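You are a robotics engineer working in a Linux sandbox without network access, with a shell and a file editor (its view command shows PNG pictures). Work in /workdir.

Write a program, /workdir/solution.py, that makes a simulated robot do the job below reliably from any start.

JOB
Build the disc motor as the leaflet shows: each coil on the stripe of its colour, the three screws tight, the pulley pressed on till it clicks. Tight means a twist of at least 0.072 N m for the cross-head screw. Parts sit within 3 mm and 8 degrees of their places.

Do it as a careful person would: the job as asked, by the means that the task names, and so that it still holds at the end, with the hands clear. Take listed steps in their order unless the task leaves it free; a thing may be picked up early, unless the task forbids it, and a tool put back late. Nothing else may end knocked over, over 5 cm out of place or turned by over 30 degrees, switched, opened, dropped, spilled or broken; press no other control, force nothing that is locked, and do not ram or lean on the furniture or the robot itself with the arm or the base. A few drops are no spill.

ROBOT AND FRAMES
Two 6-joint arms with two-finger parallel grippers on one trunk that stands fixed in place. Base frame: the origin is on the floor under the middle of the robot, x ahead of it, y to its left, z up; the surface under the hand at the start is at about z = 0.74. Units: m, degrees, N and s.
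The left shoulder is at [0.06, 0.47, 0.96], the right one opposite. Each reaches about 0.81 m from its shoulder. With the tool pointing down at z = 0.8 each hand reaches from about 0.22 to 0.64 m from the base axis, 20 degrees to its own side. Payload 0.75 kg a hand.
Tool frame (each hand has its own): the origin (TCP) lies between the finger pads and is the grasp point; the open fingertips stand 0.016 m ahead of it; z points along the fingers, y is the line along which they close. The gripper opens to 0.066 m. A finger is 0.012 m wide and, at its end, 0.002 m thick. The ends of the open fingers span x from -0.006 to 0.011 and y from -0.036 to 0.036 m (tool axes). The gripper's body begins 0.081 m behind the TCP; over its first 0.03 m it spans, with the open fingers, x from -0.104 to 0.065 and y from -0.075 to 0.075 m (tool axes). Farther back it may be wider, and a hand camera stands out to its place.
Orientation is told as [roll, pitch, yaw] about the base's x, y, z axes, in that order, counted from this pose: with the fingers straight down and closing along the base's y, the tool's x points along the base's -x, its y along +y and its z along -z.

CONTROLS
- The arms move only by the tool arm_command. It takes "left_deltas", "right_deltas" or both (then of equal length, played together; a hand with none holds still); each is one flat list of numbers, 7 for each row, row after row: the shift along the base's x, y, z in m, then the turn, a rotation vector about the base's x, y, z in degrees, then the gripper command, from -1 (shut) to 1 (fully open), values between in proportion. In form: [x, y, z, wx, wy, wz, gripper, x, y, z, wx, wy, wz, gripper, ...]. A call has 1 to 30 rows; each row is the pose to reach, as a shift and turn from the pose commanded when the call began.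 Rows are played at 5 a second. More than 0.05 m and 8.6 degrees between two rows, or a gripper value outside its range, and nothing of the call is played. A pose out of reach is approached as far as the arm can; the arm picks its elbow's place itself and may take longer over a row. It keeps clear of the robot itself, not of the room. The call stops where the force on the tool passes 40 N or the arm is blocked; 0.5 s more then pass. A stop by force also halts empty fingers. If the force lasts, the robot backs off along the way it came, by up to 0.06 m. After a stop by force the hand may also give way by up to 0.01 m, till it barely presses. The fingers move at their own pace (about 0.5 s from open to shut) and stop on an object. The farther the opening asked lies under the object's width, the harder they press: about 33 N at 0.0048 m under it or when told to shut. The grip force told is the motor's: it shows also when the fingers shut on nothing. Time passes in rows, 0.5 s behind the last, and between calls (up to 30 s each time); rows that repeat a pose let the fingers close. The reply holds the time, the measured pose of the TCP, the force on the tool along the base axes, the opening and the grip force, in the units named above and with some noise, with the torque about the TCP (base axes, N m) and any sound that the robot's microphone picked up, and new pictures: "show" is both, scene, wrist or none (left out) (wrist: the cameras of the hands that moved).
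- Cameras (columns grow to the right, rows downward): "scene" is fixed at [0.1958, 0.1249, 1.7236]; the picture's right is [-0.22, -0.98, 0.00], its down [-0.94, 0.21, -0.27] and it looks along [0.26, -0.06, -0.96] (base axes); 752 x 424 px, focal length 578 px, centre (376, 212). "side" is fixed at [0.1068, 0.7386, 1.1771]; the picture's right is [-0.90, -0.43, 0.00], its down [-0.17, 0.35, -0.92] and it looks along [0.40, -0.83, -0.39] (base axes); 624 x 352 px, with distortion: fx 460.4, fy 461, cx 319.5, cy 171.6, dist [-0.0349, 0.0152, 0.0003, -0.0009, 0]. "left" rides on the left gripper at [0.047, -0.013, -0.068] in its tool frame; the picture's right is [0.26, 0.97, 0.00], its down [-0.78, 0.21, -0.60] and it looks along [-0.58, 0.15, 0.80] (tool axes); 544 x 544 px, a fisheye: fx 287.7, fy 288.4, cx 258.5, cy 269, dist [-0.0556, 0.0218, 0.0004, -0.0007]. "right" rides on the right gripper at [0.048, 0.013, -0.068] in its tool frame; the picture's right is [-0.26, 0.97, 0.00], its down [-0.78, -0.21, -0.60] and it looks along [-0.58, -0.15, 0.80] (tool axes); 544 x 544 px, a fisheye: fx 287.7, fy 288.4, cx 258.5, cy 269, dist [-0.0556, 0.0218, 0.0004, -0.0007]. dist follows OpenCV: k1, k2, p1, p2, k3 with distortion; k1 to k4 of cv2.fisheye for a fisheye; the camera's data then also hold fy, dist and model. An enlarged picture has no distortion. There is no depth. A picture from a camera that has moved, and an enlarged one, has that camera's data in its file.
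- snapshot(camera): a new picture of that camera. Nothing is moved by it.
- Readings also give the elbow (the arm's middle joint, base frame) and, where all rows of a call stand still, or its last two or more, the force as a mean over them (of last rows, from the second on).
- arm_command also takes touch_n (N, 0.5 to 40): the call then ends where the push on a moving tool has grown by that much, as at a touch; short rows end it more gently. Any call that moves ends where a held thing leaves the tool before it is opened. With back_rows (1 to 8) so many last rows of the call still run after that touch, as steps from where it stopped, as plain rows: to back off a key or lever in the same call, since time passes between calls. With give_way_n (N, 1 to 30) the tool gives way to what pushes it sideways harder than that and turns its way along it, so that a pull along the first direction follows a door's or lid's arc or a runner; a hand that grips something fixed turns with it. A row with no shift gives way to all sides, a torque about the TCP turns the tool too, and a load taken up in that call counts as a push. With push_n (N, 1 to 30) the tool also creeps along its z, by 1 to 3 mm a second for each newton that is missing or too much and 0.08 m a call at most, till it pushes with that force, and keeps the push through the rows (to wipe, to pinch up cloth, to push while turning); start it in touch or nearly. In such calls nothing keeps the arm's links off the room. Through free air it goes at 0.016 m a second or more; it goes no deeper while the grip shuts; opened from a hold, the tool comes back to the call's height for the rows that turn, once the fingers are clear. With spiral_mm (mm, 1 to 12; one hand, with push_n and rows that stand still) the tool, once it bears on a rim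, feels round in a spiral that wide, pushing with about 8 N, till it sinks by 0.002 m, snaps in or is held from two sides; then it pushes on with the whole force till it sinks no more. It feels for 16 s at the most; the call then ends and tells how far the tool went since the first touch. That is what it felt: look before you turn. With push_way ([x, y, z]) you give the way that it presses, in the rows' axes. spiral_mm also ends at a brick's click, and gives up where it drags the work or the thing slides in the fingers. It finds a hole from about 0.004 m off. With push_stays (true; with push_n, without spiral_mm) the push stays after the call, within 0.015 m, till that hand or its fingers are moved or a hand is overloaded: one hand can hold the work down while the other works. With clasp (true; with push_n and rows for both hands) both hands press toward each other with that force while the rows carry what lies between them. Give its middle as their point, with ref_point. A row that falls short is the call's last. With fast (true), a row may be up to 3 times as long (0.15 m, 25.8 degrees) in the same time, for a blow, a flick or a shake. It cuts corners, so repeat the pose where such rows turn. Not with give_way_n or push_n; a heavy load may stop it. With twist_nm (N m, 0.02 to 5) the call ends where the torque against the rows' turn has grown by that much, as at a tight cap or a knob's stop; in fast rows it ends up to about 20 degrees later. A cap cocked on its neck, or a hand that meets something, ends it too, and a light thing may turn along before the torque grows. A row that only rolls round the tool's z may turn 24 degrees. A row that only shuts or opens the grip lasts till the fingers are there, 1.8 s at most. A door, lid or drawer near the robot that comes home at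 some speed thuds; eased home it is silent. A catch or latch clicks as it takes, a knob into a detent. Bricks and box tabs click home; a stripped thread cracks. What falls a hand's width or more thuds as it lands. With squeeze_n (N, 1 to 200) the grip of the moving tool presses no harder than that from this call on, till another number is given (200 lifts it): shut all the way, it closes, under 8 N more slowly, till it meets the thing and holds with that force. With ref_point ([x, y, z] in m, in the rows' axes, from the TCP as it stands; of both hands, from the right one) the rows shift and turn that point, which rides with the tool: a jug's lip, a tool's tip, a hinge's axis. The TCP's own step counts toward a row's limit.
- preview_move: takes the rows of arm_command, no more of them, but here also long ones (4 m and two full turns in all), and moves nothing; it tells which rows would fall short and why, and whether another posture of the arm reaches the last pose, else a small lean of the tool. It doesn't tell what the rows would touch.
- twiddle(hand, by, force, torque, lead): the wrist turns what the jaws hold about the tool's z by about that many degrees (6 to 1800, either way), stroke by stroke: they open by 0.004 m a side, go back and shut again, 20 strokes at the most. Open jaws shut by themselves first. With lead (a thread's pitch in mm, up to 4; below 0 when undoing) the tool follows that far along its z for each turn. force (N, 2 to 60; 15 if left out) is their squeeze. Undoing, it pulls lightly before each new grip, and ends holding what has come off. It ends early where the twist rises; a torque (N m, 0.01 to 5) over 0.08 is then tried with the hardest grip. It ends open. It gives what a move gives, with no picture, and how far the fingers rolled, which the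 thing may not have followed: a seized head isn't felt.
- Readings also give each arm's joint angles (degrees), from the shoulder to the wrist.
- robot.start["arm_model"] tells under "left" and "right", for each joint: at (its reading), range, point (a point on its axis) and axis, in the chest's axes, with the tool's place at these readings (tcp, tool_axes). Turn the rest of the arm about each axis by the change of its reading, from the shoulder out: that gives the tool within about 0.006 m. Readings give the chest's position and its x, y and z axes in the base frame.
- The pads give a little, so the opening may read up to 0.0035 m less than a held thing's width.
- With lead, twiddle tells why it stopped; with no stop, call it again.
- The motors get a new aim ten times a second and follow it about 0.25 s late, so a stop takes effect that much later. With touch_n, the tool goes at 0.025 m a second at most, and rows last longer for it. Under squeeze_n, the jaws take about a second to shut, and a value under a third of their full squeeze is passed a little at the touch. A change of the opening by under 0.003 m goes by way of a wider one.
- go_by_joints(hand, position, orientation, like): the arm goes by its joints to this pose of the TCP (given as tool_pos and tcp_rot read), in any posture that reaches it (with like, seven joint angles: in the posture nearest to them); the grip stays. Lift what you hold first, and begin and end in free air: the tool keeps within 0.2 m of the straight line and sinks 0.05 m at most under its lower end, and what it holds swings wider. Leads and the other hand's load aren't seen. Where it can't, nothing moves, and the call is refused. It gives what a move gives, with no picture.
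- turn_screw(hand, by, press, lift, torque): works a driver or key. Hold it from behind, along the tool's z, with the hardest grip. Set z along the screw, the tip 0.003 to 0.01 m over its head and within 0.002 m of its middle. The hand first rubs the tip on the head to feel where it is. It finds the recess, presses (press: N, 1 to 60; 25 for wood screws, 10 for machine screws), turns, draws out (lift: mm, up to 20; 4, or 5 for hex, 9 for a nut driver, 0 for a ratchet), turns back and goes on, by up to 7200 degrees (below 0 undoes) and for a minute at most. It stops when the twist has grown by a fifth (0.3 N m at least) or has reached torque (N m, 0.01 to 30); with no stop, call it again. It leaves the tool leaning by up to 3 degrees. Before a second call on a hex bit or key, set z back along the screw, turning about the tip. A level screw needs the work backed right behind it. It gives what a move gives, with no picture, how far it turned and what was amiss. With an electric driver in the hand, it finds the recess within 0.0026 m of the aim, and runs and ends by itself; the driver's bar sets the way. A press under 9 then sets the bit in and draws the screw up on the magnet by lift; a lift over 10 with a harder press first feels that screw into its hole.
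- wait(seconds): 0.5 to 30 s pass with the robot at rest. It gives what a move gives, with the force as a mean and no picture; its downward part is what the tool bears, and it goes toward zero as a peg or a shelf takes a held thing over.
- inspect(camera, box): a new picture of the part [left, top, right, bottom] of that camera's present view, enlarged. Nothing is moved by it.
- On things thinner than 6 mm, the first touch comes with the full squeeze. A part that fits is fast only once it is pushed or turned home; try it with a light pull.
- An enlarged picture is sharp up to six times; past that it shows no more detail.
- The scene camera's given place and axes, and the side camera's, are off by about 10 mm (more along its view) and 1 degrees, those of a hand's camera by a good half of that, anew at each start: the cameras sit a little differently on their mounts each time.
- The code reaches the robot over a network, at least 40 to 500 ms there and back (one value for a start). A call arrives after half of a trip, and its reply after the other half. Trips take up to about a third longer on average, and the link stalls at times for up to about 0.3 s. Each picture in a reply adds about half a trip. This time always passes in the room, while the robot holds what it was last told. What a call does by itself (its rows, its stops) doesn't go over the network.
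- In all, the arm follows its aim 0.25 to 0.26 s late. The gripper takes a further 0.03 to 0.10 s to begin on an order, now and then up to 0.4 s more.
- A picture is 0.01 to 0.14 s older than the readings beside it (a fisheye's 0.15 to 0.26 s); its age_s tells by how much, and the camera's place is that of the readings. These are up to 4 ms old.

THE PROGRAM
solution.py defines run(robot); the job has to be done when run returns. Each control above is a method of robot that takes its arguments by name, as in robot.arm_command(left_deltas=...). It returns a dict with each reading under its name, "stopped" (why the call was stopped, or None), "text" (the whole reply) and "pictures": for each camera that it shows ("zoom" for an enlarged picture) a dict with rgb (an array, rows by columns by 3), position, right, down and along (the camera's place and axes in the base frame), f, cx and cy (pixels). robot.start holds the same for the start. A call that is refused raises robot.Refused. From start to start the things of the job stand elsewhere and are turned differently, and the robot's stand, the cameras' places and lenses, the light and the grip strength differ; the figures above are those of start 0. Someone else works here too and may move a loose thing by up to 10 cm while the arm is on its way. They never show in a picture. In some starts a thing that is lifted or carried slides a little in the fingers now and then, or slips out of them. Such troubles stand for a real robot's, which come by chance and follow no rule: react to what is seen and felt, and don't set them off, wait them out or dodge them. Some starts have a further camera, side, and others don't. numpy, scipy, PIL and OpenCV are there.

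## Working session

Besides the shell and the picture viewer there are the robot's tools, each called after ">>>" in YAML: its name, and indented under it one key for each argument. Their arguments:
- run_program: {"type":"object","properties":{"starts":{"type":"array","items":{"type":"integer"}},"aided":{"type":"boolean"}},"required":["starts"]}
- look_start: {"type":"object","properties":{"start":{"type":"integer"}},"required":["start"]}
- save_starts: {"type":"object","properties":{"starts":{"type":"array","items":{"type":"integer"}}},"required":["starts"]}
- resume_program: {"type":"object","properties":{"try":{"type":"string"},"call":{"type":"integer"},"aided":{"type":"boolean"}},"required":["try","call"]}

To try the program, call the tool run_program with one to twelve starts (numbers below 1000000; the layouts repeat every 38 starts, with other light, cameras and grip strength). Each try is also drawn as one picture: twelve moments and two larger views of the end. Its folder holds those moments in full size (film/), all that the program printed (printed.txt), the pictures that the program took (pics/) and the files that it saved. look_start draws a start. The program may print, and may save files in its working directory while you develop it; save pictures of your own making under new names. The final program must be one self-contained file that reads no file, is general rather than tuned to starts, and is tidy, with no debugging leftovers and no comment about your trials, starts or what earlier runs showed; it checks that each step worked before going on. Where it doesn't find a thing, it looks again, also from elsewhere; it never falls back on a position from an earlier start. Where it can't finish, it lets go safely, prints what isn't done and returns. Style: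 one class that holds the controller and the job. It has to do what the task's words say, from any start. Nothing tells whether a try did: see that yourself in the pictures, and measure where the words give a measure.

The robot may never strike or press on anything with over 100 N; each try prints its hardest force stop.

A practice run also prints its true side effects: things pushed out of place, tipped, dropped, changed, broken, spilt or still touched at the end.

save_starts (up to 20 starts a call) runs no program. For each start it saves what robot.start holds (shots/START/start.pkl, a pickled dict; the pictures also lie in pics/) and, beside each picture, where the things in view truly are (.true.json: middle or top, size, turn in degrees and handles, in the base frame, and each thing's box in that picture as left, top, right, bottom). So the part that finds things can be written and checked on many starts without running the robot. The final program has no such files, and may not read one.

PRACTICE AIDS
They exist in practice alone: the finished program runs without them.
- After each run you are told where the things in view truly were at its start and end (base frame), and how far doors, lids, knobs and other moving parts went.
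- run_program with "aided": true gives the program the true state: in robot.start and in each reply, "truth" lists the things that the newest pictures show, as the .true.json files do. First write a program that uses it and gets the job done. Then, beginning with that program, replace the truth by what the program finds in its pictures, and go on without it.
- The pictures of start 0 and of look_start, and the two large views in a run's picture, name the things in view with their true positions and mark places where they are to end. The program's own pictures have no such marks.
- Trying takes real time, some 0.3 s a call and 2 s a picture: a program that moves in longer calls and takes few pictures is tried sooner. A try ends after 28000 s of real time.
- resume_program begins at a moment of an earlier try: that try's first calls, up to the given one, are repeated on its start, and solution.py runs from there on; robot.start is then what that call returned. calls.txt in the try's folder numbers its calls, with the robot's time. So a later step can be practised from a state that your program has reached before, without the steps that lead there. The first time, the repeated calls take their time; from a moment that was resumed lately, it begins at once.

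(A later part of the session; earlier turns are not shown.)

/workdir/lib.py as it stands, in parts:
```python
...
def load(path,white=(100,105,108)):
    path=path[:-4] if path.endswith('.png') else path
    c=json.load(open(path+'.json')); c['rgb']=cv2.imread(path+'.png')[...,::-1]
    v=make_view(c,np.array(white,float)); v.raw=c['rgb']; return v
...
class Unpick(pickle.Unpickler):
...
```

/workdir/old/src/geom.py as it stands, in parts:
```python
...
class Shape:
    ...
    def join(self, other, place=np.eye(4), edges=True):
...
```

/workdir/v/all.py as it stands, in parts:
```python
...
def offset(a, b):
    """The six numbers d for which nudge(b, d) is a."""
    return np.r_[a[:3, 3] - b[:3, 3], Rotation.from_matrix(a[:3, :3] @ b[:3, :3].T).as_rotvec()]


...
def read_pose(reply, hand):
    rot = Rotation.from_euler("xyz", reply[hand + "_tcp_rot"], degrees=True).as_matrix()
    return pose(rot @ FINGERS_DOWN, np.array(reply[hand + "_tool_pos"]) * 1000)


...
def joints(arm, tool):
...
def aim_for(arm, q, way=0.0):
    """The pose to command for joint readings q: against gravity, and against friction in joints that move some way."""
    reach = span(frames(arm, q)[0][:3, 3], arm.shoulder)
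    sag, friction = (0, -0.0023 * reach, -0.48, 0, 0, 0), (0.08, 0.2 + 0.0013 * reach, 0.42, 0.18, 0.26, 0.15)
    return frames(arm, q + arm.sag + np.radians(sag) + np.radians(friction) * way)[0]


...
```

```bash
cd /workdir && cat > v/x6.py <<'EOF'
exec(open('/workdir/lib.py').read())
s=sys.argv[1]; a,b=int(sys.argv[2]),int(sys.argv[3])
L=Record(**Unpick(open('/workdir/runs/035_start%s/log.pkl'%s,'rb')).load())
C={c[0]:c for c in L.calls}
i=1 if s=='69' else 0; h=('right','left')[i]; arm=L.arms[i]
for n,c in C.items():
    if c[1]!='arm_command' or h+'_deltas' not in c[2] or n+1 not in C or not a<=n<=b: continue
    d=np.array(c[2][h+'_deltas']).reshape(-1,7); T=read_pose(c[3],h); q=joints(arm,T)
    o=offset(T,aim_for(Record(**{**vars(arm),'sag':np.zeros(6)}),q)); o=offset(C[n+1][4][i],T)
    print(n,len(d),'move %.0f %.0f'%(np.linalg.norm(d[-1,:3])*1000,np.linalg.norm(d[-1,3:6])),np.degrees(q-joints(arm,C[n+1][4][i])).round(1),np.degrees(q).round(),'gap %.0f'%(c[3][h+'_finger_gap']*1000))
EOF
python3 v/x6.py 67 255 420
```

```text
255 3 move 1 0 [ 0.   1.3  0.3 -0.   0.1 -0.1] [ 32. -20.  37.   2.  89.   3.] gap 25
256 2 move 0 0 [ 0.   1.3  0.3 -0.   0.1 -0.1] [ 32. -20.  37.   2.  89.   3.] gap 31
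257 7 move 35 0 [ 0.   1.4 -0.  -0.   0.1  0. ] [ 32. -20.  28.   2.  96.   3.] gap 31
258 1 move 0 0 [ 0.   1.5  0.1 -0.  -0.   0. ] [ 32. -19.  28.   2.  96.   3.] gap 66
260 15 move 361 33 [ 0.2  0.9  0.3 -0.3 -0.2  0.4] [ -4. -78.  93.   1.  74.  -5.] gap 66
291 20 move 512 69 [ 0.2  2.  -0.5 -0.4  0.5  0.3] [ 43. -23.  41.  11.  55. -28.] gap 66
293 8 move 29 0 [ 0.   1.8 -0.4 -0.7  0.5  0.7] [ 43. -18.  36.  11.  54. -27.] gap 35
294 3 move 1 0 [ 0.   1.5  0.3 -0.5  0.2  0.3] [ 43. -18.  36.  10.  54. -27.] gap 35
295 3 move 1 0 [ 0.1  1.6  0.1 -0.4  0.1  0.4] [ 43. -18.  36.  10.  54. -27.] gap 35
296 2 move 0 0 [ 0.1  1.7 -0.1 -0.5  0.1  0.4] [ 43. -18.  36.  10.  54. -27.] gap 26
297 7 move 30 0 [ 0.1  1.8 -0.7 -0.5  0.7  0.3] [ 43. -21.  35.   9.  57. -26.] gap 26
299 13 move 141 41 [-0.   1.4  0.4 -0.2 -0.2  0.2] [ 29. -35.  61.  23.  61. -88.] gap 26
302 5 move 8 0 [ 0.   1.4  0.3 -0.1 -0.2  0.1] [ 29. -34.  60.  23.  61. -89.] gap 26
303 3 move 2 0 [ 0.1  1.3  0.1 -0.3 -0.4  0.2] [ 29. -34.  60.  23.  60. -88.] gap 26
304 3 move 2 0 [ 0.   1.3  0.2 -0.3 -0.1  0.1] [ 29. -34.  60.  22.  60. -88.] gap 26
305 3 move 1 0 [-0.   1.4  0.5 -0.1 -0.4  0.2] [ 29. -34.  61.  22.  59. -88.] gap 26
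306 3 move 2 0 [-0.   1.6  0.4 -0.2 -0.4 -0.1] [ 29. -34.  61.  22.  59. -88.] gap 26
307 3 move 0 0 [-0.1  1.3  0.8 -0.1 -0.5  0.1] [ 29. -35.  62.  22.  58. -88.] gap 26
308 3 move 2 0 [-0.1  1.3  0.4 -0.  -0.1  0.1] [ 29. -35.  62.  22.  58. -88.] gap 26
309 3 move 7 1 [ 0.   0.8  0.3 -0.2 -0.3  0.4] [ 29. -34.  62.  22.  58. -88.] gap 26
310 3 move 3 0 [ 0.1  0.7  0.2 -0.1 -0.2  0.2] [ 29. -34.  62.  22.  58. -88.] gap 26
311 5 move 14 1 [ 0.   1.5  0.4 -0.3 -0.3  0. ] [ 29. -35.  61.  22.  58. -88.] gap 26
314 3 move 7 1 [-0.2  1.2  0.9  0.1 -0.7  0.2] [ 29. -35.  62.  22.  57. -87.] gap 26
315 3 move 2 1 [ 0.   1.1  0.9 -0.2 -0.9  0.1] [ 30. -35.  63.  21.  56. -87.] gap 26
316 3 move 2 0 [-0.1  1.3  0.6 -0.1 -0.3  0.1] [ 30. -35.  63.  21.  56. -87.] gap 26
317 3 move 1 0 [-0.   1.3  0.4 -0.3 -0.3  0.3] [ 30. -35.  63.  21.  56. -87.] gap 26
318 3 move 2 0 [ 0.1  1.5  0.6 -0.3 -0.6  0.2] [ 30. -36.  64.  21.  55. -87.] gap 26
319 3 move 0 0 [ 0.   1.5  0.6 -0.1 -0.7  0. ] [ 30. -36.  64.  21.  55. -87.] gap 26
320 3 move 8 0 [ 0.1  0.8  0.4 -0.2 -0.2  0.3] [ 30. -36.  64.  21.  54. -87.] gap 26
321 3 move 3 0 [-0.   0.7  0.2  0.1 -0.3  0.2] [ 30. -36.  64.  21.  54. -87.] gap 26
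322 5 move 14 1 [ 0.1  1.3  0.7 -0.2 -0.7 -0.2] [ 30. -36.  64.  20.  54. -86.] gap 26
325 3 move 5 0 [-0.   1.3  0.8 -0.2 -0.4  0.1] [ 30. -36.  65.  20.  54. -86.] gap 26
326 3 move 1 0 [-0.   1.3  0.3 -0.1 -0.6  0.1] [ 30. -36.  65.  20.  54. -86.] gap 26
327 3 move 1 0 [ 0.   1.4  0.7 -0.2 -0.7  0. ] [ 30. -36.  65.  20.  53. -86.] gap 26
328 3 move 0 0 [-0.   1.4  0.5 -0.3 -0.4  0.1] [ 30. -37.  66.  20.  53. -86.] gap 26
329 3 move 0 0 [ 0.   1.5  0.4 -0.2 -0.6  0.2] [ 31. -37.  66.  20.  52. -86.] gap 26
330 3 move 0 0 [ 0.1  1.5  0.3 -0.3 -0.7  0.2] [ 31. -37.  66.  19.  52. -86.] gap 26
331 3 move 8 0 [ 0.   0.8  0.3 -0.3 -0.2  0.3] [ 31. -37.  66.  19.  51. -86.] gap 26
332 3 move 3 0 [ 0.   0.6  0.4  0.1 -0.4  0.2] [ 31. -37.  66.  19.  51. -85.] gap 26
333 5 move 14 1 [-0.   1.4  0.3 -0.1 -0.6 -0.1] [ 31. -37.  65.  19.  51. -85.] gap 26
336 6 move 6 3 [ 0.2  1.3  0.6 -0.2 -0.5  0.2] [ 30. -37.  67.  23.  51. -89.] gap 26
337 3 move 2 0 [ 0.2  1.2  0.  -0.4 -0.2  0.3] [ 30. -37.  66.  22.  51. -89.] gap 26
338 3 move 0 0 [ 0.1  1.3  0.6 -0.2 -0.4  0.5] [ 30. -37.  67.  22.  51. -88.] gap 26
339 3 move 9 1 [ 0.   1.   0.1 -0.  -0.   0.2] [ 30. -37.  67.  22.  51. -88.] gap 26
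340 3 move 3 0 [ 0.1  0.8 -0.  -0.1 -0.   0.4] [ 30. -36.  66.  22.  51. -88.] gap 26
341 5 move 14 1 [ 0.2  1.3  0.5 -0.5 -0.7  0.3] [ 30. -37.  66.  21.  52. -87.] gap 26
344 5 move 6 1 [ 0.2  1.2  0.7 -0.3 -0.7  0.3] [ 30. -38.  68.  23.  51. -89.] gap 26
345 3 move 2 1 [ 0.1  1.3  0.5 -0.  -0.7 -0.1] [ 30. -38.  68.  23.  50. -89.] gap 26
346 3 move 2 0 [ 0.1  1.2  0.5 -0.3 -0.2  0.5] [ 30. -38.  68.  23.  50. -89.] gap 26
347 3 move 7 1 [ 0.1  0.7  0.6 -0.1 -0.6  0.2] [ 30. -37.  68.  23.  50. -89.] gap 26
348 3 move 3 0 [-0.   0.6  0.4  0.1 -0.3  0.1] [ 30. -37.  68.  23.  50. -89.] gap 26
349 5 move 14 1 [ 0.1  1.6  0.3 -0.2 -0.6  0. ] [ 30. -38.  68.  23.  50. -89.] gap 26
352 3 move 4 0 [ 0.1  1.2  0.7 -0.1 -0.5  0.2] [ 30. -38.  68.  23.  50. -89.] gap 26
353 3 move 8 1 [ 0.1  0.9  0.4 -0.2 -0.3  0.4] [ 30. -37.  68.  22.  50. -88.] gap 26
354 3 move 3 0 [ 0.1  0.6  0.3 -0.  -0.4  0.3] [ 30. -37.  68.  22.  49. -88.] gap 26
355 4 move 14 1 [ 0.1  1.6  0.5 -0.  -0.8 -0. ] [ 30. -38.  68.  22.  50. -88.] gap 26
358 3 move 5 0 [ 0.1  1.3  0.5 -0.2 -0.4  0.2] [ 30. -38.  68.  22.  50. -88.] gap 26
359 3 move 7 1 [ 0.   0.8  0.4 -0.2 -0.4  0.2] [ 30. -37.  68.  22.  50. -88.] gap 26
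360 3 move 3 0 [ 0.1  0.7  0.2 -0.  -0.3  0.3] [ 30. -37.  68.  22.  50. -87.] gap 26
361 5 move 14 1 [ 0.1  1.4  0.3 -0.2 -0.1  0.1] [ 30. -38.  67.  22.  51. -87.] gap 26
364 7 move 6 4 [ 0.3  1.4  0.4 -0.4 -0.6  0.4] [ 29. -38.  69.  28.  50. -94.] gap 26
365 3 move 2 0 [ 0.2  1.3  0.4 -0.1 -0.2  0.1] [ 29. -38.  69.  28.  50. -94.] gap 26
366 3 move 0 0 [ 0.2  1.3  0.4 -0.1 -0.1  0.2] [ 29. -38.  69.  27.  50. -94.] gap 26
367 3 move 0 0 [ 0.1  1.2  0.5 -0.1 -0.2  0.1] [ 29. -38.  69.  27.  50. -94.] gap 26
368 3 move 0 0 [ 0.   1.3  0.6 -0.  -0.4  0.1] [ 29. -38.  69.  28.  49. -94.] gap 26
369 3 move 7 1 [ 0.1  0.8  0.4 -0.1 -0.1  0.2] [ 29. -38.  69.  28.  49. -94.] gap 26
370 3 move 3 0 [ 0.1  0.8 -0.1 -0.  -0.2  0.2] [ 29. -37.  69.  28.  49. -93.] gap 26
371 5 move 14 1 [ 0.1  1.4  0.4 -0.5 -0.6  0.2] [ 29. -38.  68.  27.  50. -93.] gap 26
374 3 move 3 0 [ 0.   1.2  0.5 -0.3 -0.4  0.2] [ 29. -38.  69.  27.  49. -93.] gap 26
375 3 move 1 0 [-0.1  1.2  0.7 -0.1 -0.4  0.2] [ 29. -38.  69.  27.  49. -93.] gap 26
376 3 move 0 0 [ 0.1  1.2  0.6 -0.2 -0.4  0.2] [ 29. -38.  69.  27.  49. -93.] gap 26
377 3 move 8 1 [ 0.   0.9  0.2  0.  -0.1  0. ] [ 29. -37.  69.  27.  49. -93.] gap 26
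378 3 move 3 0 [ 0.1  0.8 -0.1 -0.1 -0.   0.4] [ 29. -37.  68.  27.  49. -92.] gap 26
379 5 move 14 1 [ 0.1  1.6  0.3 -0.1 -0.6 -0.1] [ 29. -37.  68.  26.  49. -92.] gap 26
382 5 move 7 2 [ 0.2  1.3  0.5 -0.1 -0.8  0. ] [ 29. -38.  70.  29.  48. -95.] gap 26
383 3 move 1 0 [ 0.2  1.3  0.5 -0.1 -0.2  0.1] [ 29. -38.  70.  29.  48. -95.] gap 26
384 3 move 0 0 [ 0.1  1.3  0.2 -0.2 -0.1  0.3] [ 29. -38.  70.  29.  48. -95.] gap 26
385 3 move 0 0 [ 0.1  1.2  0.4 -0.2 -0.3  0.1] [ 29. -38.  70.  28.  48. -95.] gap 26
386 3 move 0 0 [ 0.1  1.3  0.3 -0.2 -0.2  0.1] [ 29. -38.  70.  28.  48. -95.] gap 26
387 3 move 0 0 [-0.   1.3  0.7 -0.4 -0.4  0.1] [ 29. -38.  70.  28.  48. -95.] gap 26
388 3 move 1 0 [ 0.   1.2  0.3 -0.1 -0.6  0. ] [ 29. -38.  70.  28.  48. -95.] gap 26
389 3 move 7 0 [ 0.   0.8  0.5  0.1 -0.5  0.1] [ 29. -38.  70.  28.  47. -95.] gap 26
390 3 move 3 0 [ 0.1  0.6  0.3 -0.1 -0.3  0.4] [ 29. -38.  70.  28.  47. -94.] gap 26
391 5 move 14 1 [ 0.1  1.3  0.3 -0.3 -0.4 -0.1] [ 29. -39.  70.  27.  48. -94.] gap 26
394 5 move 5 2 [ 0.2  1.4  0.5 -0.4 -0.2  0.3] [ 28. -38.  70.  29.  49. -96.] gap 26
395 3 move 2 0 [ 0.1  1.3  0.4 -0.1 -0.4  0. ] [ 28. -38.  69.  29.  49. -96.] gap 26
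396 3 move 1 0 [ 0.1  1.3  0.3 -0.2 -0.2  0.1] [ 28. -38.  69.  29.  49. -95.] gap 26
397 3 move 0 0 [ 0.   1.2  0.4 -0.2 -0.3  0.1] [ 28. -38.  69.  29.  49. -95.] gap 26
398 3 move 0 0 [ 0.   1.3  0.3 -0.2 -0.3  0. ] [ 28. -38.  69.  28.  49. -95.] gap 26
399 3 move 1 0 [-0.   1.3  0.6 -0.1 -0.4 -0. ] [ 28. -38.  70.  28.  48. -96.] gap 26
400 3 move 1 0 [-0.1  1.2  0.4  0.  -0.4 -0.2] [ 28. -38.  70.  29.  48. -96.] gap 26
401 3 move 6 0 [ 0.1  0.8  0.4 -0.1 -0.5  0.2] [ 28. -38.  70.  28.  48. -96.] gap 26
402 3 move 3 0 [ 0.   0.6  0.4 -0.  -0.3  0.5] [ 28. -38.  70.  28.  48. -95.] gap 26
403 4 move 14 1 [ 0.1  1.6  0.6 -0.2 -0.8  0.1] [ 29. -38.  70.  28.  48. -95.] gap 26
406 3 move 5 0 [-0.   1.5  0.5 -0.  -0.5 -0. ] [ 29. -38.  70.  28.  47. -95.] gap 26
407 3 move 0 0 [-0.   1.4  0.2 -0.3 -0.5 -0. ] [ 29. -38.  70.  28.  47. -95.] gap 26
408 3 move 2 0 [ 0.   1.3  0.5 -0.1 -0.2  0.2] [ 29. -38.  71.  28.  47. -95.] gap 26
409 3 move 6 1 [-0.   0.9  0.3  0.3 -0.1 -0.1] [ 29. -38.  70.  28.  47. -95.] gap 26
410 3 move 3 0 [0.1 0.8 0.1 0.  0.  0.2] [ 29. -38.  70.  28.  47. -95.] gap 25
411 5 move 14 1 [ 0.   1.5  0.3 -0.2 -0.4 -0.2] [ 29. -38.  70.  28.  48. -94.] gap 25
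414 6 move 6 2 [ 0.1  1.4  0.6 -0.2 -0.6  0. ] [ 28. -39.  73.  32.  45. -99.] gap 25
415 3 move 1 0 [ 0.1  1.3  0.4 -0.2 -0.4 -0.1] [ 28. -39.  73.  32.  45. -99.] gap 25
416 3 move 1 0 [-0.   1.3  0.6 -0.1 -0.3 -0.1] [ 28. -39.  73.  32.  45. -99.] gap 25
417 3 move 1 0 [-0.   1.3  0.4 -0.1 -0.2  0.1] [ 28. -39.  73.  32.  45. -99.] gap 25
418 3 move 0 0 [-0.1  1.3  0.4 -0.1 -0.1 -0. ] [ 28. -39.  73.  32.  45. -99.] gap 25
419 3 move 7 1 [ 0.3  1.1  0.5 -0.1 -0.6  0.1] [ 28. -39.  73.  32.  45. -99.] gap 25
420 3 move 3 0 [ 0.2  1.1  0.6 -0.1 -0.5 -0.3] [ 28. -38.  73.  32.  45. -99.] gap 25
```

```bash
cd /workdir && for s in 38 39 40 43 47 64 66 68 69 70; do echo == $s; awk '/PLAN plate/{p=1} /PLAN screw/{p=0} p' runs/035_start$s/notes.txt | grep -v "settle\|gap\|hold\|CHECK\|work\|examine" | cut -c1-150; done; grep -n go_by runs/035_start43/calls.txt | head -5; sed -n 1,4p runs/035_start43/calls.txt
```

```text
== 38
396 t746 PLAN plate right 0.08 [  25. -191.   13.] tilt 0 w 15.8 [ 21. -44.  86.   6.  43. -41.] [ 42. -36.  59.   3.  60. -17.] the plate
402 t761  at grip [ 0.68 -0.2   0.84] [ 0.02 -0.06 -0.35]
412 t776  over [1.6  0.77 6.2 ] [ 0.17 -0.23  0.2 ]
413 t777    dip [-0.32  0.2   0.1 ] [4.6 4.5 0.8]
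414 t778    dip [-0.98  0.19 -1.39] [-10.4  -9.6  -0.9]
419 t784  slot 0.65 347 [-0.4   0.22  0.45] 0.65 [-0.77  0.38  0.89] [ 0.72 -0.31  0.74]
== 39
378 t949 PLAN plate right 0.02 [  25. -190.   14.] tilt 0 w 15.8 [ 12. -45.  87.  -4.  49. -50.] [ 35. -42.  71.  -4.  62. -27.] the plate
381 t961  at grip [0.76 0.95 0.86] [-0.01 -0.04 -0.05]
392 t981  over [1.67 0.71 5.59] [ 0.11 -0.23 -0.14]
393 t982    dip [-0.37  0.62 -1.96] [ 2.4  2.4 -0.9]
398 t989  slot 0.62 343 [0.58 0.42 0.49] 0.64 [0.17 0.55 1.19] [0.56 0.05 0.1 ]
== 40
314 t594 PLAN plate right 0.01 [  25. -190.   14.] tilt 0 w 15.8 [ 11. -45.  88.  -1.  49. -54.] [ 34. -43.  72.  -1.  62. -31.] the plate
317 t604  at grip [0.58 0.66 1.14] [-0.   -0.07  0.24]
328 t620  over [0.82 1.52 4.56] [ 0.3  -0.35 -0.19]
329 t621    dip [-0.09 -0.03 -1.44] [ 1.3 -0.1  0.3]
330 t622    dip [ 0.19  0.3  -2.44] [6.2 3.6 3.4]
335 t628  slot 0.65 347 [-0.19  0.36  0.68] 0.66 [-0.47  0.25  1.4 ] [-1.15  0.35  0.85]
== 43
494 t1342 PLAN plate right 0.15 [  25. -190.   14.] tilt 0 w 15.8 [ 14. -40.  76.   4.  48. -51.] [ 35. -34.  55.   1.  63. -28.] the plate
497 t1351  at grip [ 0.77 -0.57  1.  ] [-0.1  -0.1  -0.23]
507 t1368  over [0.92 1.28 4.75] [-0.27 -0.06  0.11]
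508 t1369    dip [-0.54  0.25 -2.78] [-0.9 -1.5 -1.8]
513 t1376  slot 0.63 360 [-0.69  0.1   0.51] 0.64 [-1.38  0.61  1.22] [-0.52  1.54  0.89]
== 47
298 t656 PLAN plate right 1.52 [  25. -190.   14.] tilt 0 w 15.8 [ 28. -43.  86.  24.  30. -51.] [ 48. -32.  52.   9.  48. -18.] the plate
303 t669  at grip [-0.96 -0.95 -1.35] [-0.3   0.44  0.07]
313 t688  over [0.95 0.81 6.14] [-0.26 -0.05 -0.02]
314 t690    dip [-0.16 -0.54 -2.71] [ 9.4 11.2 -1.2]
319 t698  slot 0.66 327 [-0.13  0.29  0.17] 0.65 [-0.24  0.37  0.29] [-0.4   0.7   0.21]
== 64
322 t637 PLAN plate right 0.08 [  25. -190.   14.] tilt 0 w 15.8 [ 22. -44.  85.   2.  43. -40.] [ 43. -35.  58.  -0.  61. -17.] the plate
326 t648  at grip [-0.16 -0.97  0.14] [-0.28  0.46 -0.07]
338 t665  over [1.62 1.12 5.36] [ 0.4  -0.58 -0.16]
339 t667    dip [ 0.08 -0.08 -1.82] [-5.  -5.2 -1.2]
344 t672  slot 0.62 343 [-0.24  0.37  0.3 ] 0.62 [-0.45  0.53  0.67] [-0.23  0.27 -0.2 ]
== 66
353 t664 PLAN plate right 0.11 [  25. -190.   14.] tilt 0 w 15.8 [ 20. -44.  84.   8.  46. -41.] [ 41. -35.  58.   5.  63. -18.] the plate
357 t674  at grip [0.58 0.08 0.66] [-0.09  0.01 -0.28]
366 t686  over [1.34 1.42 6.38] [ 0.29 -0.11 -0.4 ]
367 t687    dip [-1.   -0.3  -1.38] [-2.3  0.1 -0.2]
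368 t688    dip [-0.59 -0.64 -3.17] [-4.7 -4.8 -2.2]
373 t694  slot 0.58 344 [0.02 0.57 0.66] 0.59 [-0.4   0.53  1.36] [0.28 0.6  0.06]
== 68
362 t656 PLAN plate right 0.59 [  26. -189.   14.] tilt 0 w 15.8 [ 25. -43.  83.  12.  42. -45.] [ 44. -32.  51.   6.  61. -20.] the plate
366 t670  at grip [ 0.18 -0.75  0.1 ] [ 0.27  0.06 -0.05]
374 t683  over [0.72 0.97 6.34] [-0.02 -0.27  0.36]
375 t684    dip [-0.62  0.4  -2.49] [-4.4 -3.1 -0.6]
380 t691  slot 0.6 332 [0.04 0.18 0.22] 0.59 [-0.16  0.33  0.39] [-0.32  0.37  0.11]
== 69
340 t715 PLAN plate right 1.52 [  25. -190.   14.] tilt 0 w 15.8 [ 30. -43.  85.  18.  30. -44.] [ 49. -30.  50.   4.  50. -12.] the plate
344 t729  at grip [ 0.07 -0.97  0.19] [ 0.08  0.01 -0.08]
353 t743  over [0.87 0.15 4.13] [ 0.08 -0.28  0.18]
354 t744    dip [-0.16 -0.46 -0.91] [ 0.   0.4 -1.9]
355 t745    dip [-0.32 -0.36 -2.1 ] [ 6.3  7.9 -0.5]
360 t752  slot 0.64 345 [-0.06  0.1   0.15] 0.63 [-0.19  0.21  0.24] [ 0.38 -0.08  0.53]
== 70
332 t654 PLAN plate right 0.07 [  25. -190.   14.] tilt 0 w 15.8 [ 22. -45.  87.   4.  40. -42.] [ 43. -37.  60.   1.  58. -19.] the plate
337 t664  at grip [ 1.32 -0.28  1.17] [-0.08 -0.04 -0.12]
345 t676  over [0.43 1.19 3.41] [ 0.16 -0.41  0.07]
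346 t678    dip [-0.2   0.56 -1.05] [6.9 7.4 0.7]
347 t679    dip [-0.3  -0.22 -1.72] [-9.  -8.  -0.3]
352 t685  slot 0.62 335 [-0.06  0.05  0.28] 0.62 [-0.21  0.09  0.44] [-0.13 -0.32  0.39]
1:1 1.0 s go_by_joints
2:2 2.1 s go_by_joints
323:323 1082.7 s go_by_joints
326:326 1086.6 s go_by_joints
328:328 1089.1 s go_by_joints
1 1.0 s go_by_joints
2 2.1 s go_by_joints
3 4.2 s arm_command
4 6.4 s arm_command
```

```bash
cd /workdir && cat > v/x7.py <<'EOF'
import glob,re,collections
for run in sorted(glob.glob('/workdir/runs/035_start*')):
    out=[]; cur=None
    for l in open(run+'/notes.txt'):
        w=l.split()
        if len(w)<3: continue
        if w[2]=='PLAN': cur=[(w[3][:2] if w[4]=='coil' else w[3][:5])+('L' if ' left ' in l else ''),0]; out.append(cur)
        if w[2]=='over' and cur: cur[1]+=1
    print(run[-2:],' '.join('%s:%d'%tuple(c) for c in out))
EOF
python3 v/x7.py; awk '$1>=298 && $1<=424' runs/035_start67/notes.txt | grep -v settle | cut -c1-130 | head -70
```

```text
38 beari:0 beari:1 bl:2 bl:1 reL:0 yeL:0 ye:1 re:1 ye:0 ye:2 reL:0 re:2 rotorL:6 sleevL:1 plate:1 screw:2 screw:1 screw:1 drive:8 drive:2 beari:1 beari:1 pulleL:1
39 beari:1 bl:1 yeL:0 ye:1 reL:0 re:1 re:0 re:2 blL:0 blL:0 blL:0 blL:0 blL:0 bl:0 blL:0 blL:0 bl:1 yeL:0 yeL:0 ye:0 ye:1 rotor:1 sleev:1 plate:1 screw:1 screw:1 screw:1 drive:8 drive:3 beari:1 beari:1 pulle:1
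40 beari:1 re:1 bl:1 reL:0 re:1 yeL:0 ye:1 blL:0 bl:1 yeL:0 ye:1 rotor:1 sleev:1 plate:1 screw:1 screw:2 screw:1 drive:5 beari:1 pulle:1
43 beari:1 bl:1 bl:2 reL:0 re:1 reL:0 re:1 ye:0 ye:0 ye:0 ye:1 ye:0 ye:0 ye:0 ye:0 ye:0 ye:1 rotorL:8 sleevL:0 sleev:1 plate:1 screw:1 screw:1 screw:1 drive:4 beari:1 pulle:0 pulle:1
47 beariL:1 blL:2 yeL:1 reL:1 blL:2 reL:2 yeL:0 yeL:1 rotorL:1 sleev:1 plate:1 screwL:1 screw:1 screw:7 driveL:6 beariL:1 pulle:1
48 beari:4 ye:1 bl:1 reL:0 re:1 bl:0 ye:0 ye:0 ye:0 ye:0 ye:1 re:0 re:7 blL:0 bl:0 blL:0 bl:1 rotorL:0 rotor:0 rotor:0 rotor:1 rotor:0 rotorL:0 rotor:0 rotor:0 rotorL:0 rotor:0 rotor:0 rotor:0
64 beari:1 bl:1 re:1 yeL:0 ye:1 yeL:0 ye:1 reL:0 re:1 blL:1 rotor:1 sleev:1 plate:1 screw:4 screw:1 screw:1 drive:4 beari:1 pulle:1
66 beari:1 bl:1 yeL:0 ye:1 yeL:0 ye:1 reL:0 reL:0 re:1 re:1 blL:0 bl:2 rotor:1 sleev:0 sleev:1 plate:1 screw:1 screw:2 screw:0 screw:2 drive:4 beari:1 pulle:1
67 beari:1 re:1 re:0 re:3 blL:0 bl:1 yeL:0 ye:1 blL:0 bl:1 yeL:0 yeL:0 ye:13 rotor:1 sleev:1 plate:3 plate:1 plate:0 plate:0 plateL:0 plate:0 plateL:0
68 beari:2 blL:2 reL:1 reL:0 re:2 yeL:1 yeL:3 blL:0 blL:3 rotorL:2 sleevL:1 plate:1 screw:1 screwL:1 screw:1 drive:5 beariL:1 pulle:2
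69 beariL:1 blL:1 yeL:2 reL:1 reL:1 yeL:0 yeL:0 yeL:1 blL:0 blL:0 blL:0 blL:0 blL:0 blL:1 rotorL:1 sleevL:1 plate:1 screw:1 screwL:1 screw:3 drive:4 beariL:1 pulleL:1
70 beari:1 bl:1 reL:0 re:1 yeL:0 ye:1 blL:0 bl:1 reL:0 re:1 ye:0 ye:2 rotor:1 sleev:1 plate:1 screw:1 screw:1 screw:1 drive:5 drive:4 beari:1 pulle:1
298 t748  hold 0.63 369 [-1.13  0.3   0.01 -1.31 -0.9  -1.6 ]
300 t753  hold 0.61 371 [ 0.15 -0.12 -0.29  0.01  0.06 -0.02]
301 t753  work 0.62 0.71 691 [ 0.55  0.56 -0.14 -0.06  0.17  0.21]
308 t764  over [ 2.32 -0.26  2.4 ] [-0.21 -1.89 -0.34]
309 t766    dip [ 3.92 -0.2   1.32] [2.9 1.5 2. ]
310 t767    dip [5.03 0.91 0.42] [-5.  -3.4  4.2]
312 t769  hold 0.66 371 [-0.3   0.36 -0.13 -2.47 -0.53  0.06]
313 t769  work 0.61 0.66 650 [ 0.59  0.8  -0.23  0.02  0.18  0.16]
319 t778  over [2.15 0.37 0.96] [-1.04 -1.76 -0.58]
320 t780    dip [2.62 0.63 0.77] [-0.1  0.7  2.7]
321 t781    dip [4.2  1.38 0.27] [3.3 1.2 6.2]
323 t783  hold 0.66 366 [-0.05  0.41 -0.51 -2.31 -0.18  0.26]
324 t783  work 0.63 0.69 646 [ 0.72  0.72 -0.06 -0.07  0.22  0.22]
330 t792  over [3.46 1.94 2.97] [-1.92 -2.11 -0.59]
331 t794    dip [3.85 1.63 0.79] [-5.5 -3.8  2.2]
332 t795    dip [4.84 2.69 0.19] [5.5 1.1 6.7]
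334 t797  hold 0.64 360 [-0.03  0.15 -0.22 -0.95  0.06  0.09]
335 t797  work 0.65 0.67 668 [ 0.62  0.71 -0.14 -0.1   0.22  0.18]
338 t803  over [1.48 0.38 3.61] [-0.31 -0.54 -0.51]
339 t804    dip [1.87 0.53 0.62] [-8.9 -5.4  2.9]
340 t805    dip [3.21 1.69 0.42] [1.  1.3 4.2]
342 t807  hold 0.65 356 [-0.06  0.12 -0.09 -0.26  0.13  0.03]
343 t807  work 0.63 0.68 655 [ 0.75  0.77  0.02 -0.02  0.23  0.23]
346 t813  over [1.44 0.47 2.8 ] [-0.16 -0.71 -0.35]
347 t814    dip [1.8  0.45 0.52] [-3.3 -1.2  2.2]
348 t816    dip [2.81 0.94 0.41] [7.4 2.9 5.8]
350 t818  hold 0.65 359 [-0.01  0.19 -0.04 -0.13  0.01 -0.03]
351 t818  work 0.64 0.68 655 [0.62 0.79 0.01 0.09 0.21 0.26]
352 t820  over [0.66 0.59 2.61] [-0.35 -0.79 -0.78]
353 t821    dip [0.8  0.51 0.42] [-2.6 -2.4  3.4]
354 t823    dip [2.09 1.57 0.62] [3.  1.4 3.8]
356 t824  hold 0.64 361 [ 0.19  0.05 -0.08 -0.07  0.28 -0.16]
357 t824  work 0.64 0.69 629 [ 0.83  0.99 -0.29  0.05  0.21  0.3 ]
358 t827  over [0.94 0.38 2.36] [-0.82 -0.83 -1.15]
359 t828    dip [1.12 0.31 0.47] [0.6 0.7 2.7]
360 t830    dip [1.45 2.05 0.36] [4.1 1.9 5.2]
362 t831  hold 0.62 356 [ 0.2  -0.21 -0.15 -0.48  2.96  0.13]
363 t831  work 0.62 0.68 640 [ 0.78  0.83 -0.07 -0.09  0.28  0.25]
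368 t840  over [1.36 0.23 2.35] [-0.19 -0.39 -0.27]
369 t842    dip [1.29 0.3  0.56] [-2.6 -1.1  5.1]
370 t843    dip [3.63 1.94 0.45] [6.5 3.3 4.6]
372 t845  hold 0.61 356 [-0.07  0.09  0.05 -0.34  0.04  0.19]
373 t845  work 0.62 0.69 660 [ 0.82  1.   -0.19  0.01  0.23  0.29]
376 t850  over [1.26 0.86 3.76] [-0.87 -0.6  -0.67]
377 t851    dip [1.15 0.91 0.56] [-3.5 -0.5  2. ]
378 t853    dip [2.57 2.32 0.46] [4.7 2.2 4.6]
380 t854  hold 0.6 360 [-0.03  0.28 -0.   -0.15  0.08  0.19]
381 t854  work 0.62 0.57 671 [ 0.43  0.84 -0.17  0.21  0.1   0.37]
388 t866  over [3.68 1.34 3.81] [-0.33 -1.27 -0.14]
389 t867    dip [3.84 1.33 0.51] [0.7 0.2 2.6]
390 t868    dip [4.91 2.03 0.52] [2.  0.7 4.7]
392 t870  hold 0.61 360 [ 0.15 -0.42 -0.2  -0.06  0.44  0.22]
393 t870  work 0.63 0.64 678 [ 0.67  1.26 -0.15  0.03  0.3   0.23]
400 t881  over [2.28 0.18 2.02] [-0.31 -0.96  0.11]
401 t883    dip [3.73 0.77 0.83] [6.8 2.8 3. ]
402 t884    dip [4.62 1.2  0.63] [ 0.2 -1.9  6.1]
404 t886  hold 0.58 358 [-0.12  0.68 -0.04 -0.27 -0.04 -0.24]
405 t886  work 0.62 0.57 649 [0.66 1.06 0.12 0.06 0.22 0.49]
408 t891  over [0.76 0.15 1.8 ] [-0.78 -1.46 -0.34]
409 t893    dip [1.09 0.62 0.29] [-7.1 -3.2  1.8]
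410 t894    dip [ 1.77  1.72 -0.22] [-2.3 -0.6  3.8]
412 t896  hold 0.6 350 [ 0.35  0.08 -0.44 -1.77  1.55  0.28]
413 t896  work 0.61 0.69 658 [ 0.96  1.02 -0.21 -0.06  0.22  0.24]
418 t904  over [ 1.41 -0.05  2.95] [-0.27 -0.63  0.4 ]
419 t906    dip [ 0.2   1.07 -2.03] [ 6.3  4.  -0.7]
420 t907    dip [-0.22  1.42 -5.02] [ 2.   0.5 -0.5]
421 t908    low [-0.76  0.47  6.01] [-6.3 -2.4 -0.5]
422 t910    low [-0.62  0.63  2.53] [-0.6  0.6 -0.6]
423 t910  hold 0.61 323 [ 0.11  0.1  -0.38 -0.23  0.08 -0.29]
423 t910  in 2.82 0.78 1.58
```

```bash
cd /workdir && awk '$1>=190 && $1<=470' runs/035_start43/notes.txt | grep -v "settle\|CHECKP" | cut -c1-175 | awk '/STOP/{n++; if(n%6!=1) next} {print}' | head -120
```

```text
190 t562  hold 0.62 366 [ 0.33  0.13 -0.7   0.2   0.53  0.03]
190 t562  in 3.97 0.2 2.33
195 t568  slot 0.71 286 [0.65 0.18 0.27] 0.72 [0.66 0.18 0.25] [-0.49 -0.74  0.11]
195 t568 PLAN yellow coil right 13.55 [120.  43.   6.] tilt 25 w 26 [  37.  -11.   28.  -20.   37. -165.] [-17. -23.  56.  34.  80.  45.] [  15. -380.    4.]
197 t605 examine 2 yellow coil right 0.77 116 [ 0.19 -1.62  1.78] [0.47 0.02 0.88]
202 t614  at grip [ 0.5  -0.26  3.26] [-0.05  0.11  0.03]
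203 t616  gap 0.8 26 23.8
205 t619 SETBACK RuntimeError('the fingers missed the yellow coil') 
205 t619 PLAN yellow coil right 15.15 [122. -15.   6.] tilt 30 w 27.9 [ 26. -11.  27.  17.  48.  -1.] [ -0. -31.  65.  36.  51. -97.] [  75. -260.   13.]
208 t658 examine 2 yellow coil right 0.73 115 [-2.23 -0.37  1.27] [0.43 0.02 0.9 ]
208 t658 PLAN yellow coil right 13.23 [120. -15.   5.] tilt 25 w 27.9 [ 24. -13.  32.  26.  44.  -7.] [ -0. -31.  65.  36.  51. -97.] [  75. -260.   13.]
210 t690 examine 2 yellow coil right 0.71 115 [0.01 0.11 2.03] [0.43 0.02 0.9 ]
211 t694  at grip [-0.34 -0.36  0.11] [-0.16  0.17  0.04]
212 t695  gap 25.3 27.9 23.7
213 t698  gap 25.3 27.9
214 t698  hold 0.29 224 [-2.65 -1.49  8.3   2.16 10.7  -6.07]
214 t698  hold 0.33 315 [-0.07 -2.4  -0.1  14.11  5.88 -6.13]
220 t713 PLAN yellow coil right 0.39 [  75. -380.    0.] tilt 0 w 23.8 [  0. -30.  60. -12.  54.  66.] [ 40. -30.  55.   3.  54. -25.] the yellow coil at 150 degrees
222 t721 examine 2 yellow coil right 0.74 108 [-1.04  1.68  1.39] [ 0. -0.  1.]
227 t730  at grip [ 0.65  0.6  -0.38] [ 0.39 -0.77  0.01]
228 t732  gap 23.1 23.8 24.6
229 t734  gap 23.1 23.8
230 t734  hold 0.64 332 [-0.55  0.22  0.21 -0.25 -0.38  0.08]
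232 t741  hold 0.65 342 [-0.26 -0.23  0.31  0.02 -0.21 -0.1 ]
233 t741  work 0.71 0.76 773 [-0.4  -0.87  0.2   0.02 -0.12 -0.06]
236 t747  over [1.44 0.55 4.29] [-0.01 -0.19  0.09]
237 t748    dip [-0.26  0.16 -1.06] [2.7 1.  0.1]
238 t750    dip [-0.39  0.62 -3.48] [-3.  -3.  -1.8]
239 t751    low [-0.37  0.61 11.95] [-9.8 -8.5 -0.5]
240 t753    low [-0.03  0.58  7.56] [3.1 2.9 0.4]
241 t754    low [0.18 0.36 4.08] [ 2.2  1.8 -1. ]
242 t754  hold 0.66 345 [ 0.05 -0.07 -0.29  0.15  0.15  0.12]
242 t754  in 4.36 0.3 1.19
247 t761  slot 0.74 282 [0.02 0.22 0.27] 0.74 [0.   0.22 0.29] [-0.68 -1.14  0.83]
247 t761 PLAN yellow coil right 16.58 [120.  41.   6.] tilt 28 w 26 [ 29. -11.  31.  25.  35. 163.] [-17. -23.  56.  34.  80.  45.] [  15. -380.    4.]
250 t775 examine 2 yellow coil right 0.09 151 [0.71 0.47 1.97] [0.3  0.08 0.95]
250 t775 examine 0.8 yellow coil right 0.74 112 [3.43 9.41 1.24] [0.37 0.02 0.93]
250 t775 PLAN yellow coil right 16.16 [124.  50.   5.] tilt 21 w 26 [ 35. -10.  28.  -6.  34. 157.] [-16. -26.  59.  31.  76.  47.] [  15. -380.    3.]
252 t807 examine 2 yellow coil right 0.75 114 [-0.17  0.03  2.2 ] [0.38 0.02 0.92]
254 t812  at grip [-0.44  0.59  1.12] [ 0.27  0.   -0.17]
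255 t813  gap 7.4 26 24.5
257 t817 SETBACK RuntimeError('the fingers missed the yellow coil') 
257 t817 PLAN yellow coil right 18.08 [124.  50.   5.] tilt 22 w 27.9 [ 34. -10.  28.  -1.  33. 152.] [-16. -26.  59.  31.  76.  47.] [  15. -380.    3.]
259 t847 examine 2 yellow coil right 0.66 115 [ 2.66 -4.4  -2.66] [0.01 0.   1.  ]
259 t847 examine 0.8 yellow coil right 0.66 115 [ 2.67 -4.4  -2.67] [0.01 0.   1.  ]
259 t847 examine 6.5 yellow coil right 0.66 115 [ 2.67 -4.4  -2.67] [0.01 0.   1.  ]
259 t847 SETBACK RuntimeError('no grip is found for the yellow coil') 
264 t891 found yellow coil [126.  46.   1.] [-0.01  0.01  1.  ]
264 t891 SETBACK RuntimeError('no grip is found for the yellow coil') 
269 t935 found yellow coil [126.  46.   1.] [-0.01 -0.    1.  ]
269 t935 PLAN yellow coil right 22.91 [126.  46.   1.] tilt 0 w 26 [ 28. -11.  34.  40.  30. 130.] [-14. -27.  60.  34.  59.  73.] [  75. -380.    3.]
271 t972 examine 2 yellow coil right 0.68 115 [0.27 0.45 0.31] [0.   0.01 1.  ]
271 t972 examine 0.8 yellow coil right 0.67 115 [0.27 0.45 0.31] [0.   0.01 1.  ]
271 t972 examine 6.5 yellow coil right 0.73 115 [0.28 0.47 0.3 ] [0. 0. 1.]
276 t982  at grip [2.85 0.29 6.53] [ 0.52 -0.32 -0.15]
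277 t984  gap 24.4 26 23.7
278 t986  gap 24.8 26
279 t986  hold 0.53 354 [-0.07 -0.04  2.64 -5.11  5.05  0.03]
285 t1001 PLAN yellow coil right 1.08 [  75. -380.    0.] tilt 0 w 23.8 [ -1. -35.  71.  -8.  38.  22.] [ 32. -26.  48.   7.  54. -35.] the yellow coil at 330 degrees
287 t1006 examine 2 yellow coil right 0.13 145 [-3.14  3.01 -0.5 ] [0. 0. 1.]
287 t1006 examine 0.8 yellow coil right 0.78 113 [-5.59 -4.63  1.5 ] [ 0. -0.  1.]
287 t1006 PLAN yellow coil right 1.07 [  69. -384.    0.] tilt 0 w 23.8 [ -4. -36.  74.   1.  36.  -6.] [ 32. -26.  48.   7.  54. -35.] the yellow coil at 330 degrees
289 t1009 examine 2 yellow coil right 0.79 110 [ 0.   -0.13  1.39] [ 0. -0.  1.]
290 t1013  at grip [ 1.13 -0.16  1.11] [-0.09 -0.22  0.3 ]
291 t1014  gap 22.9 23.8 23.8
292 t1017  gap 22.9 23.8
293 t1017  hold 0.68 331 [ 0.19  0.04  0.27 -0.   -0.14  0.14]
295 t1022  hold 0.67 327 [-0.18 -0.07  0.21 -0.25 -0.15 -0.  ]
296 t1022  work 0.72 0.78 613 [ 0.38 -0.79  0.16  0.14 -0.05 -0.4 ]
298 t1026  over [1.72 1.01 5.  ] [-0.04 -0.48  0.12]
299 t1027    dip [ 0.01  0.42 -1.61] [-5.9 -3.3 -1.3]
300 t1029    dip [-0.72  0.01 -4.3 ] [ 3.6  2.3 -0.7]
301 t1030    low [-0.27  0.11  9.44] [-11.1  -6.5   0.4]
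302 t1032    low [-0.04  0.07  5.19] [-11.9  -7.8  -0.8]
303 t1033    low [0.12 0.44 3.2 ] [-3.9 -1.6 -1.5]
304 t1033  hold 0.68 336 [ 0.11  0.01 -0.33  0.28 -0.08 -0.05]
304 t1033  in 3.49 0.28 1.36
309 t1041  slot 0.73 271 [0.53 0.14 0.23] 0.73 [0.54 0.15 0.25] [ 0.3  -0.56  0.46]
309 t1041 PLAN rotor left 11.58 [-94. 305.  23.] tilt 0 w 7.6 [ -55.  -31.   65.   42.   84. -135.] [-53. -13.  25.  11.  27. -22.] the rotor
312 t1052 examine 2 rotor left 0.82 214 [-0.32  1.39 -0.78] [ 0. -0.  1.]
313 t1055  at grip [-0.5  -0.75 -0.24] [-0.27 -0.01  0.06]
314 t1057  gap 8.7 7.6 24.1
315 t1059  gap 8.7 7.6
316 t1059  hold 0.46 519 [-0.74 -0.01  0.18  2.42 -0.86  1.76]
316 t1059  hold 0.47 522 [-0.75  0.01  0.22  3.54 -0.95  2.71]
318 t1074  hold 0.43 527 [-2.7   0.37  2.9  -0.9  -6.75 -0.17]
318 t1074  hold 0.43 525 [-2.73  0.38  2.91 -0.73 -6.83  0.09]
319 t1074  work 0.63 0.55 565 [ 0.89 -1.    0.53 -0.04  0.04 -0.3 ]
322 t1082 STOP/SOUND arm_command stopped in row 3 (left hand): the force on the tool passed its limit at 40 N (the readings are from after the stop); the commanded pose is now
330 t1092  over [ 5.74 -3.98 79.39] [-3.78 -4.63 -0.21]
332 t1094    dip [ 1.72  1.94 51.24] [  9.8 -12.3  -1.8]
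334 t1097    dip [ 0.23  4.8  50.22] [ 3.6 -5.3  0.1]
336 t1100  hold 0.45 524 [-0.34 -0.17  0.35 -0.4  -0.43 -0.46]
336 t1100  hold 0.44 523 [-0.36 -0.17  0.39  1.44 -0.55  1.62]
337 t1100  work 0.59 0.61 587 [ 1.18 -1.69  0.58 -0.06 -0.02 -0.39]
341 t1109 STOP/SOUND arm_command stopped in row 3 (left hand): the force on the tool passed its limit at 40 N (the readings are from after the stop); the commanded pose is now
348 t1117  over [ 5.4  -5.31 62.84] [-4.22 -4.58 -1.08]
350 t1120    dip [ 1.81 -0.88 50.33] [-8.2 10.3 -3.7]
352 t1123    dip [-0.15  1.36 54.67] [-17.4  21.9   1.8]
353 t1124 STOP/SOUND arm_command stopped in row 1 (left hand): the force on the tool passed its limit at 40 N (the readings are from after the stop); the commanded pose is now
355 t1125  hold 0.46 523 [ 0.29  0.01 -0.02  0.04  0.5  -0.15]
355 t1125  hold 0.45 523 [ 0.3   0.    0.06 -0.35  0.43 -0.62]
356 t1125  work 0.62 0.28 486 [ 4.19 -3.06  0.58 -0.26 -0.11 -0.52]
356 t1125  work 0.76 0.31 509 [ 4.89 -5.53  2.29  0.55  0.9  -0.8 ]
366 t1142  over [ 6.75 -3.43 91.25] [-5.93 -7.14 -0.51]
368 t1144    dip [ 5.97 -1.51 95.5 ] [-8.1 10.1 -0.6]
369 t1146 STOP/SOUND arm_command stopped in row 4 (left hand): the force on the tool passed its limit at 40 N (the readings are from after the stop); the commanded pose is now
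370 t1147    dip [ 4.56  1.05 97.6 ] [-9.3 10.2  0.1]
373 t1150  hold 0.42 524 [-0.1   0.21 -0.25  0.43  0.17  0.81]
373 t1150  hold 0.44 526 [-0.09  0.18 -0.2   2.18  0.16  2.78]
374 t1150  work 0.66 0.45 367 [-2.64  2.87  0.71 -0.4  -0.43  0.65]
374 t1150  work 0.68 0.47 371 [-2.61  2.85  0.7  -0.13  0.03  0.33]
385 t1166  over [  7.94  -6.77 101.61] [-4.05 -7.52 -0.54]
386 t1168 STOP/SOUND arm_command stopped in row 4 (left hand): the force on the tool passed its limit at 40 N (the readings are from after the stop); the commanded pose is now
387 t1169    dip [ 3.98 -2.93 71.99] [  8.9 -10.1  -1.4]
389 t1171    dip [ 1.05  1.34 57.41] [ 7.4 -7.2  0.6]
391 t1174  hold 0.46 524 [ 0.69 -0.23 -0.6   0.48  1.63  0.08]
391 t1174  hold 0.46 525 [ 0.69 -0.22 -0.6   1.64  1.63  1.35]
392 t1174  work 0.54 0.5 582 [-4.27  4.01  0.28  0.57  0.77  0.34]
392 t1174  work 0.64 0.57 582 [-4.11  3.87  0.53 -0.06  0.07  0.41]
```

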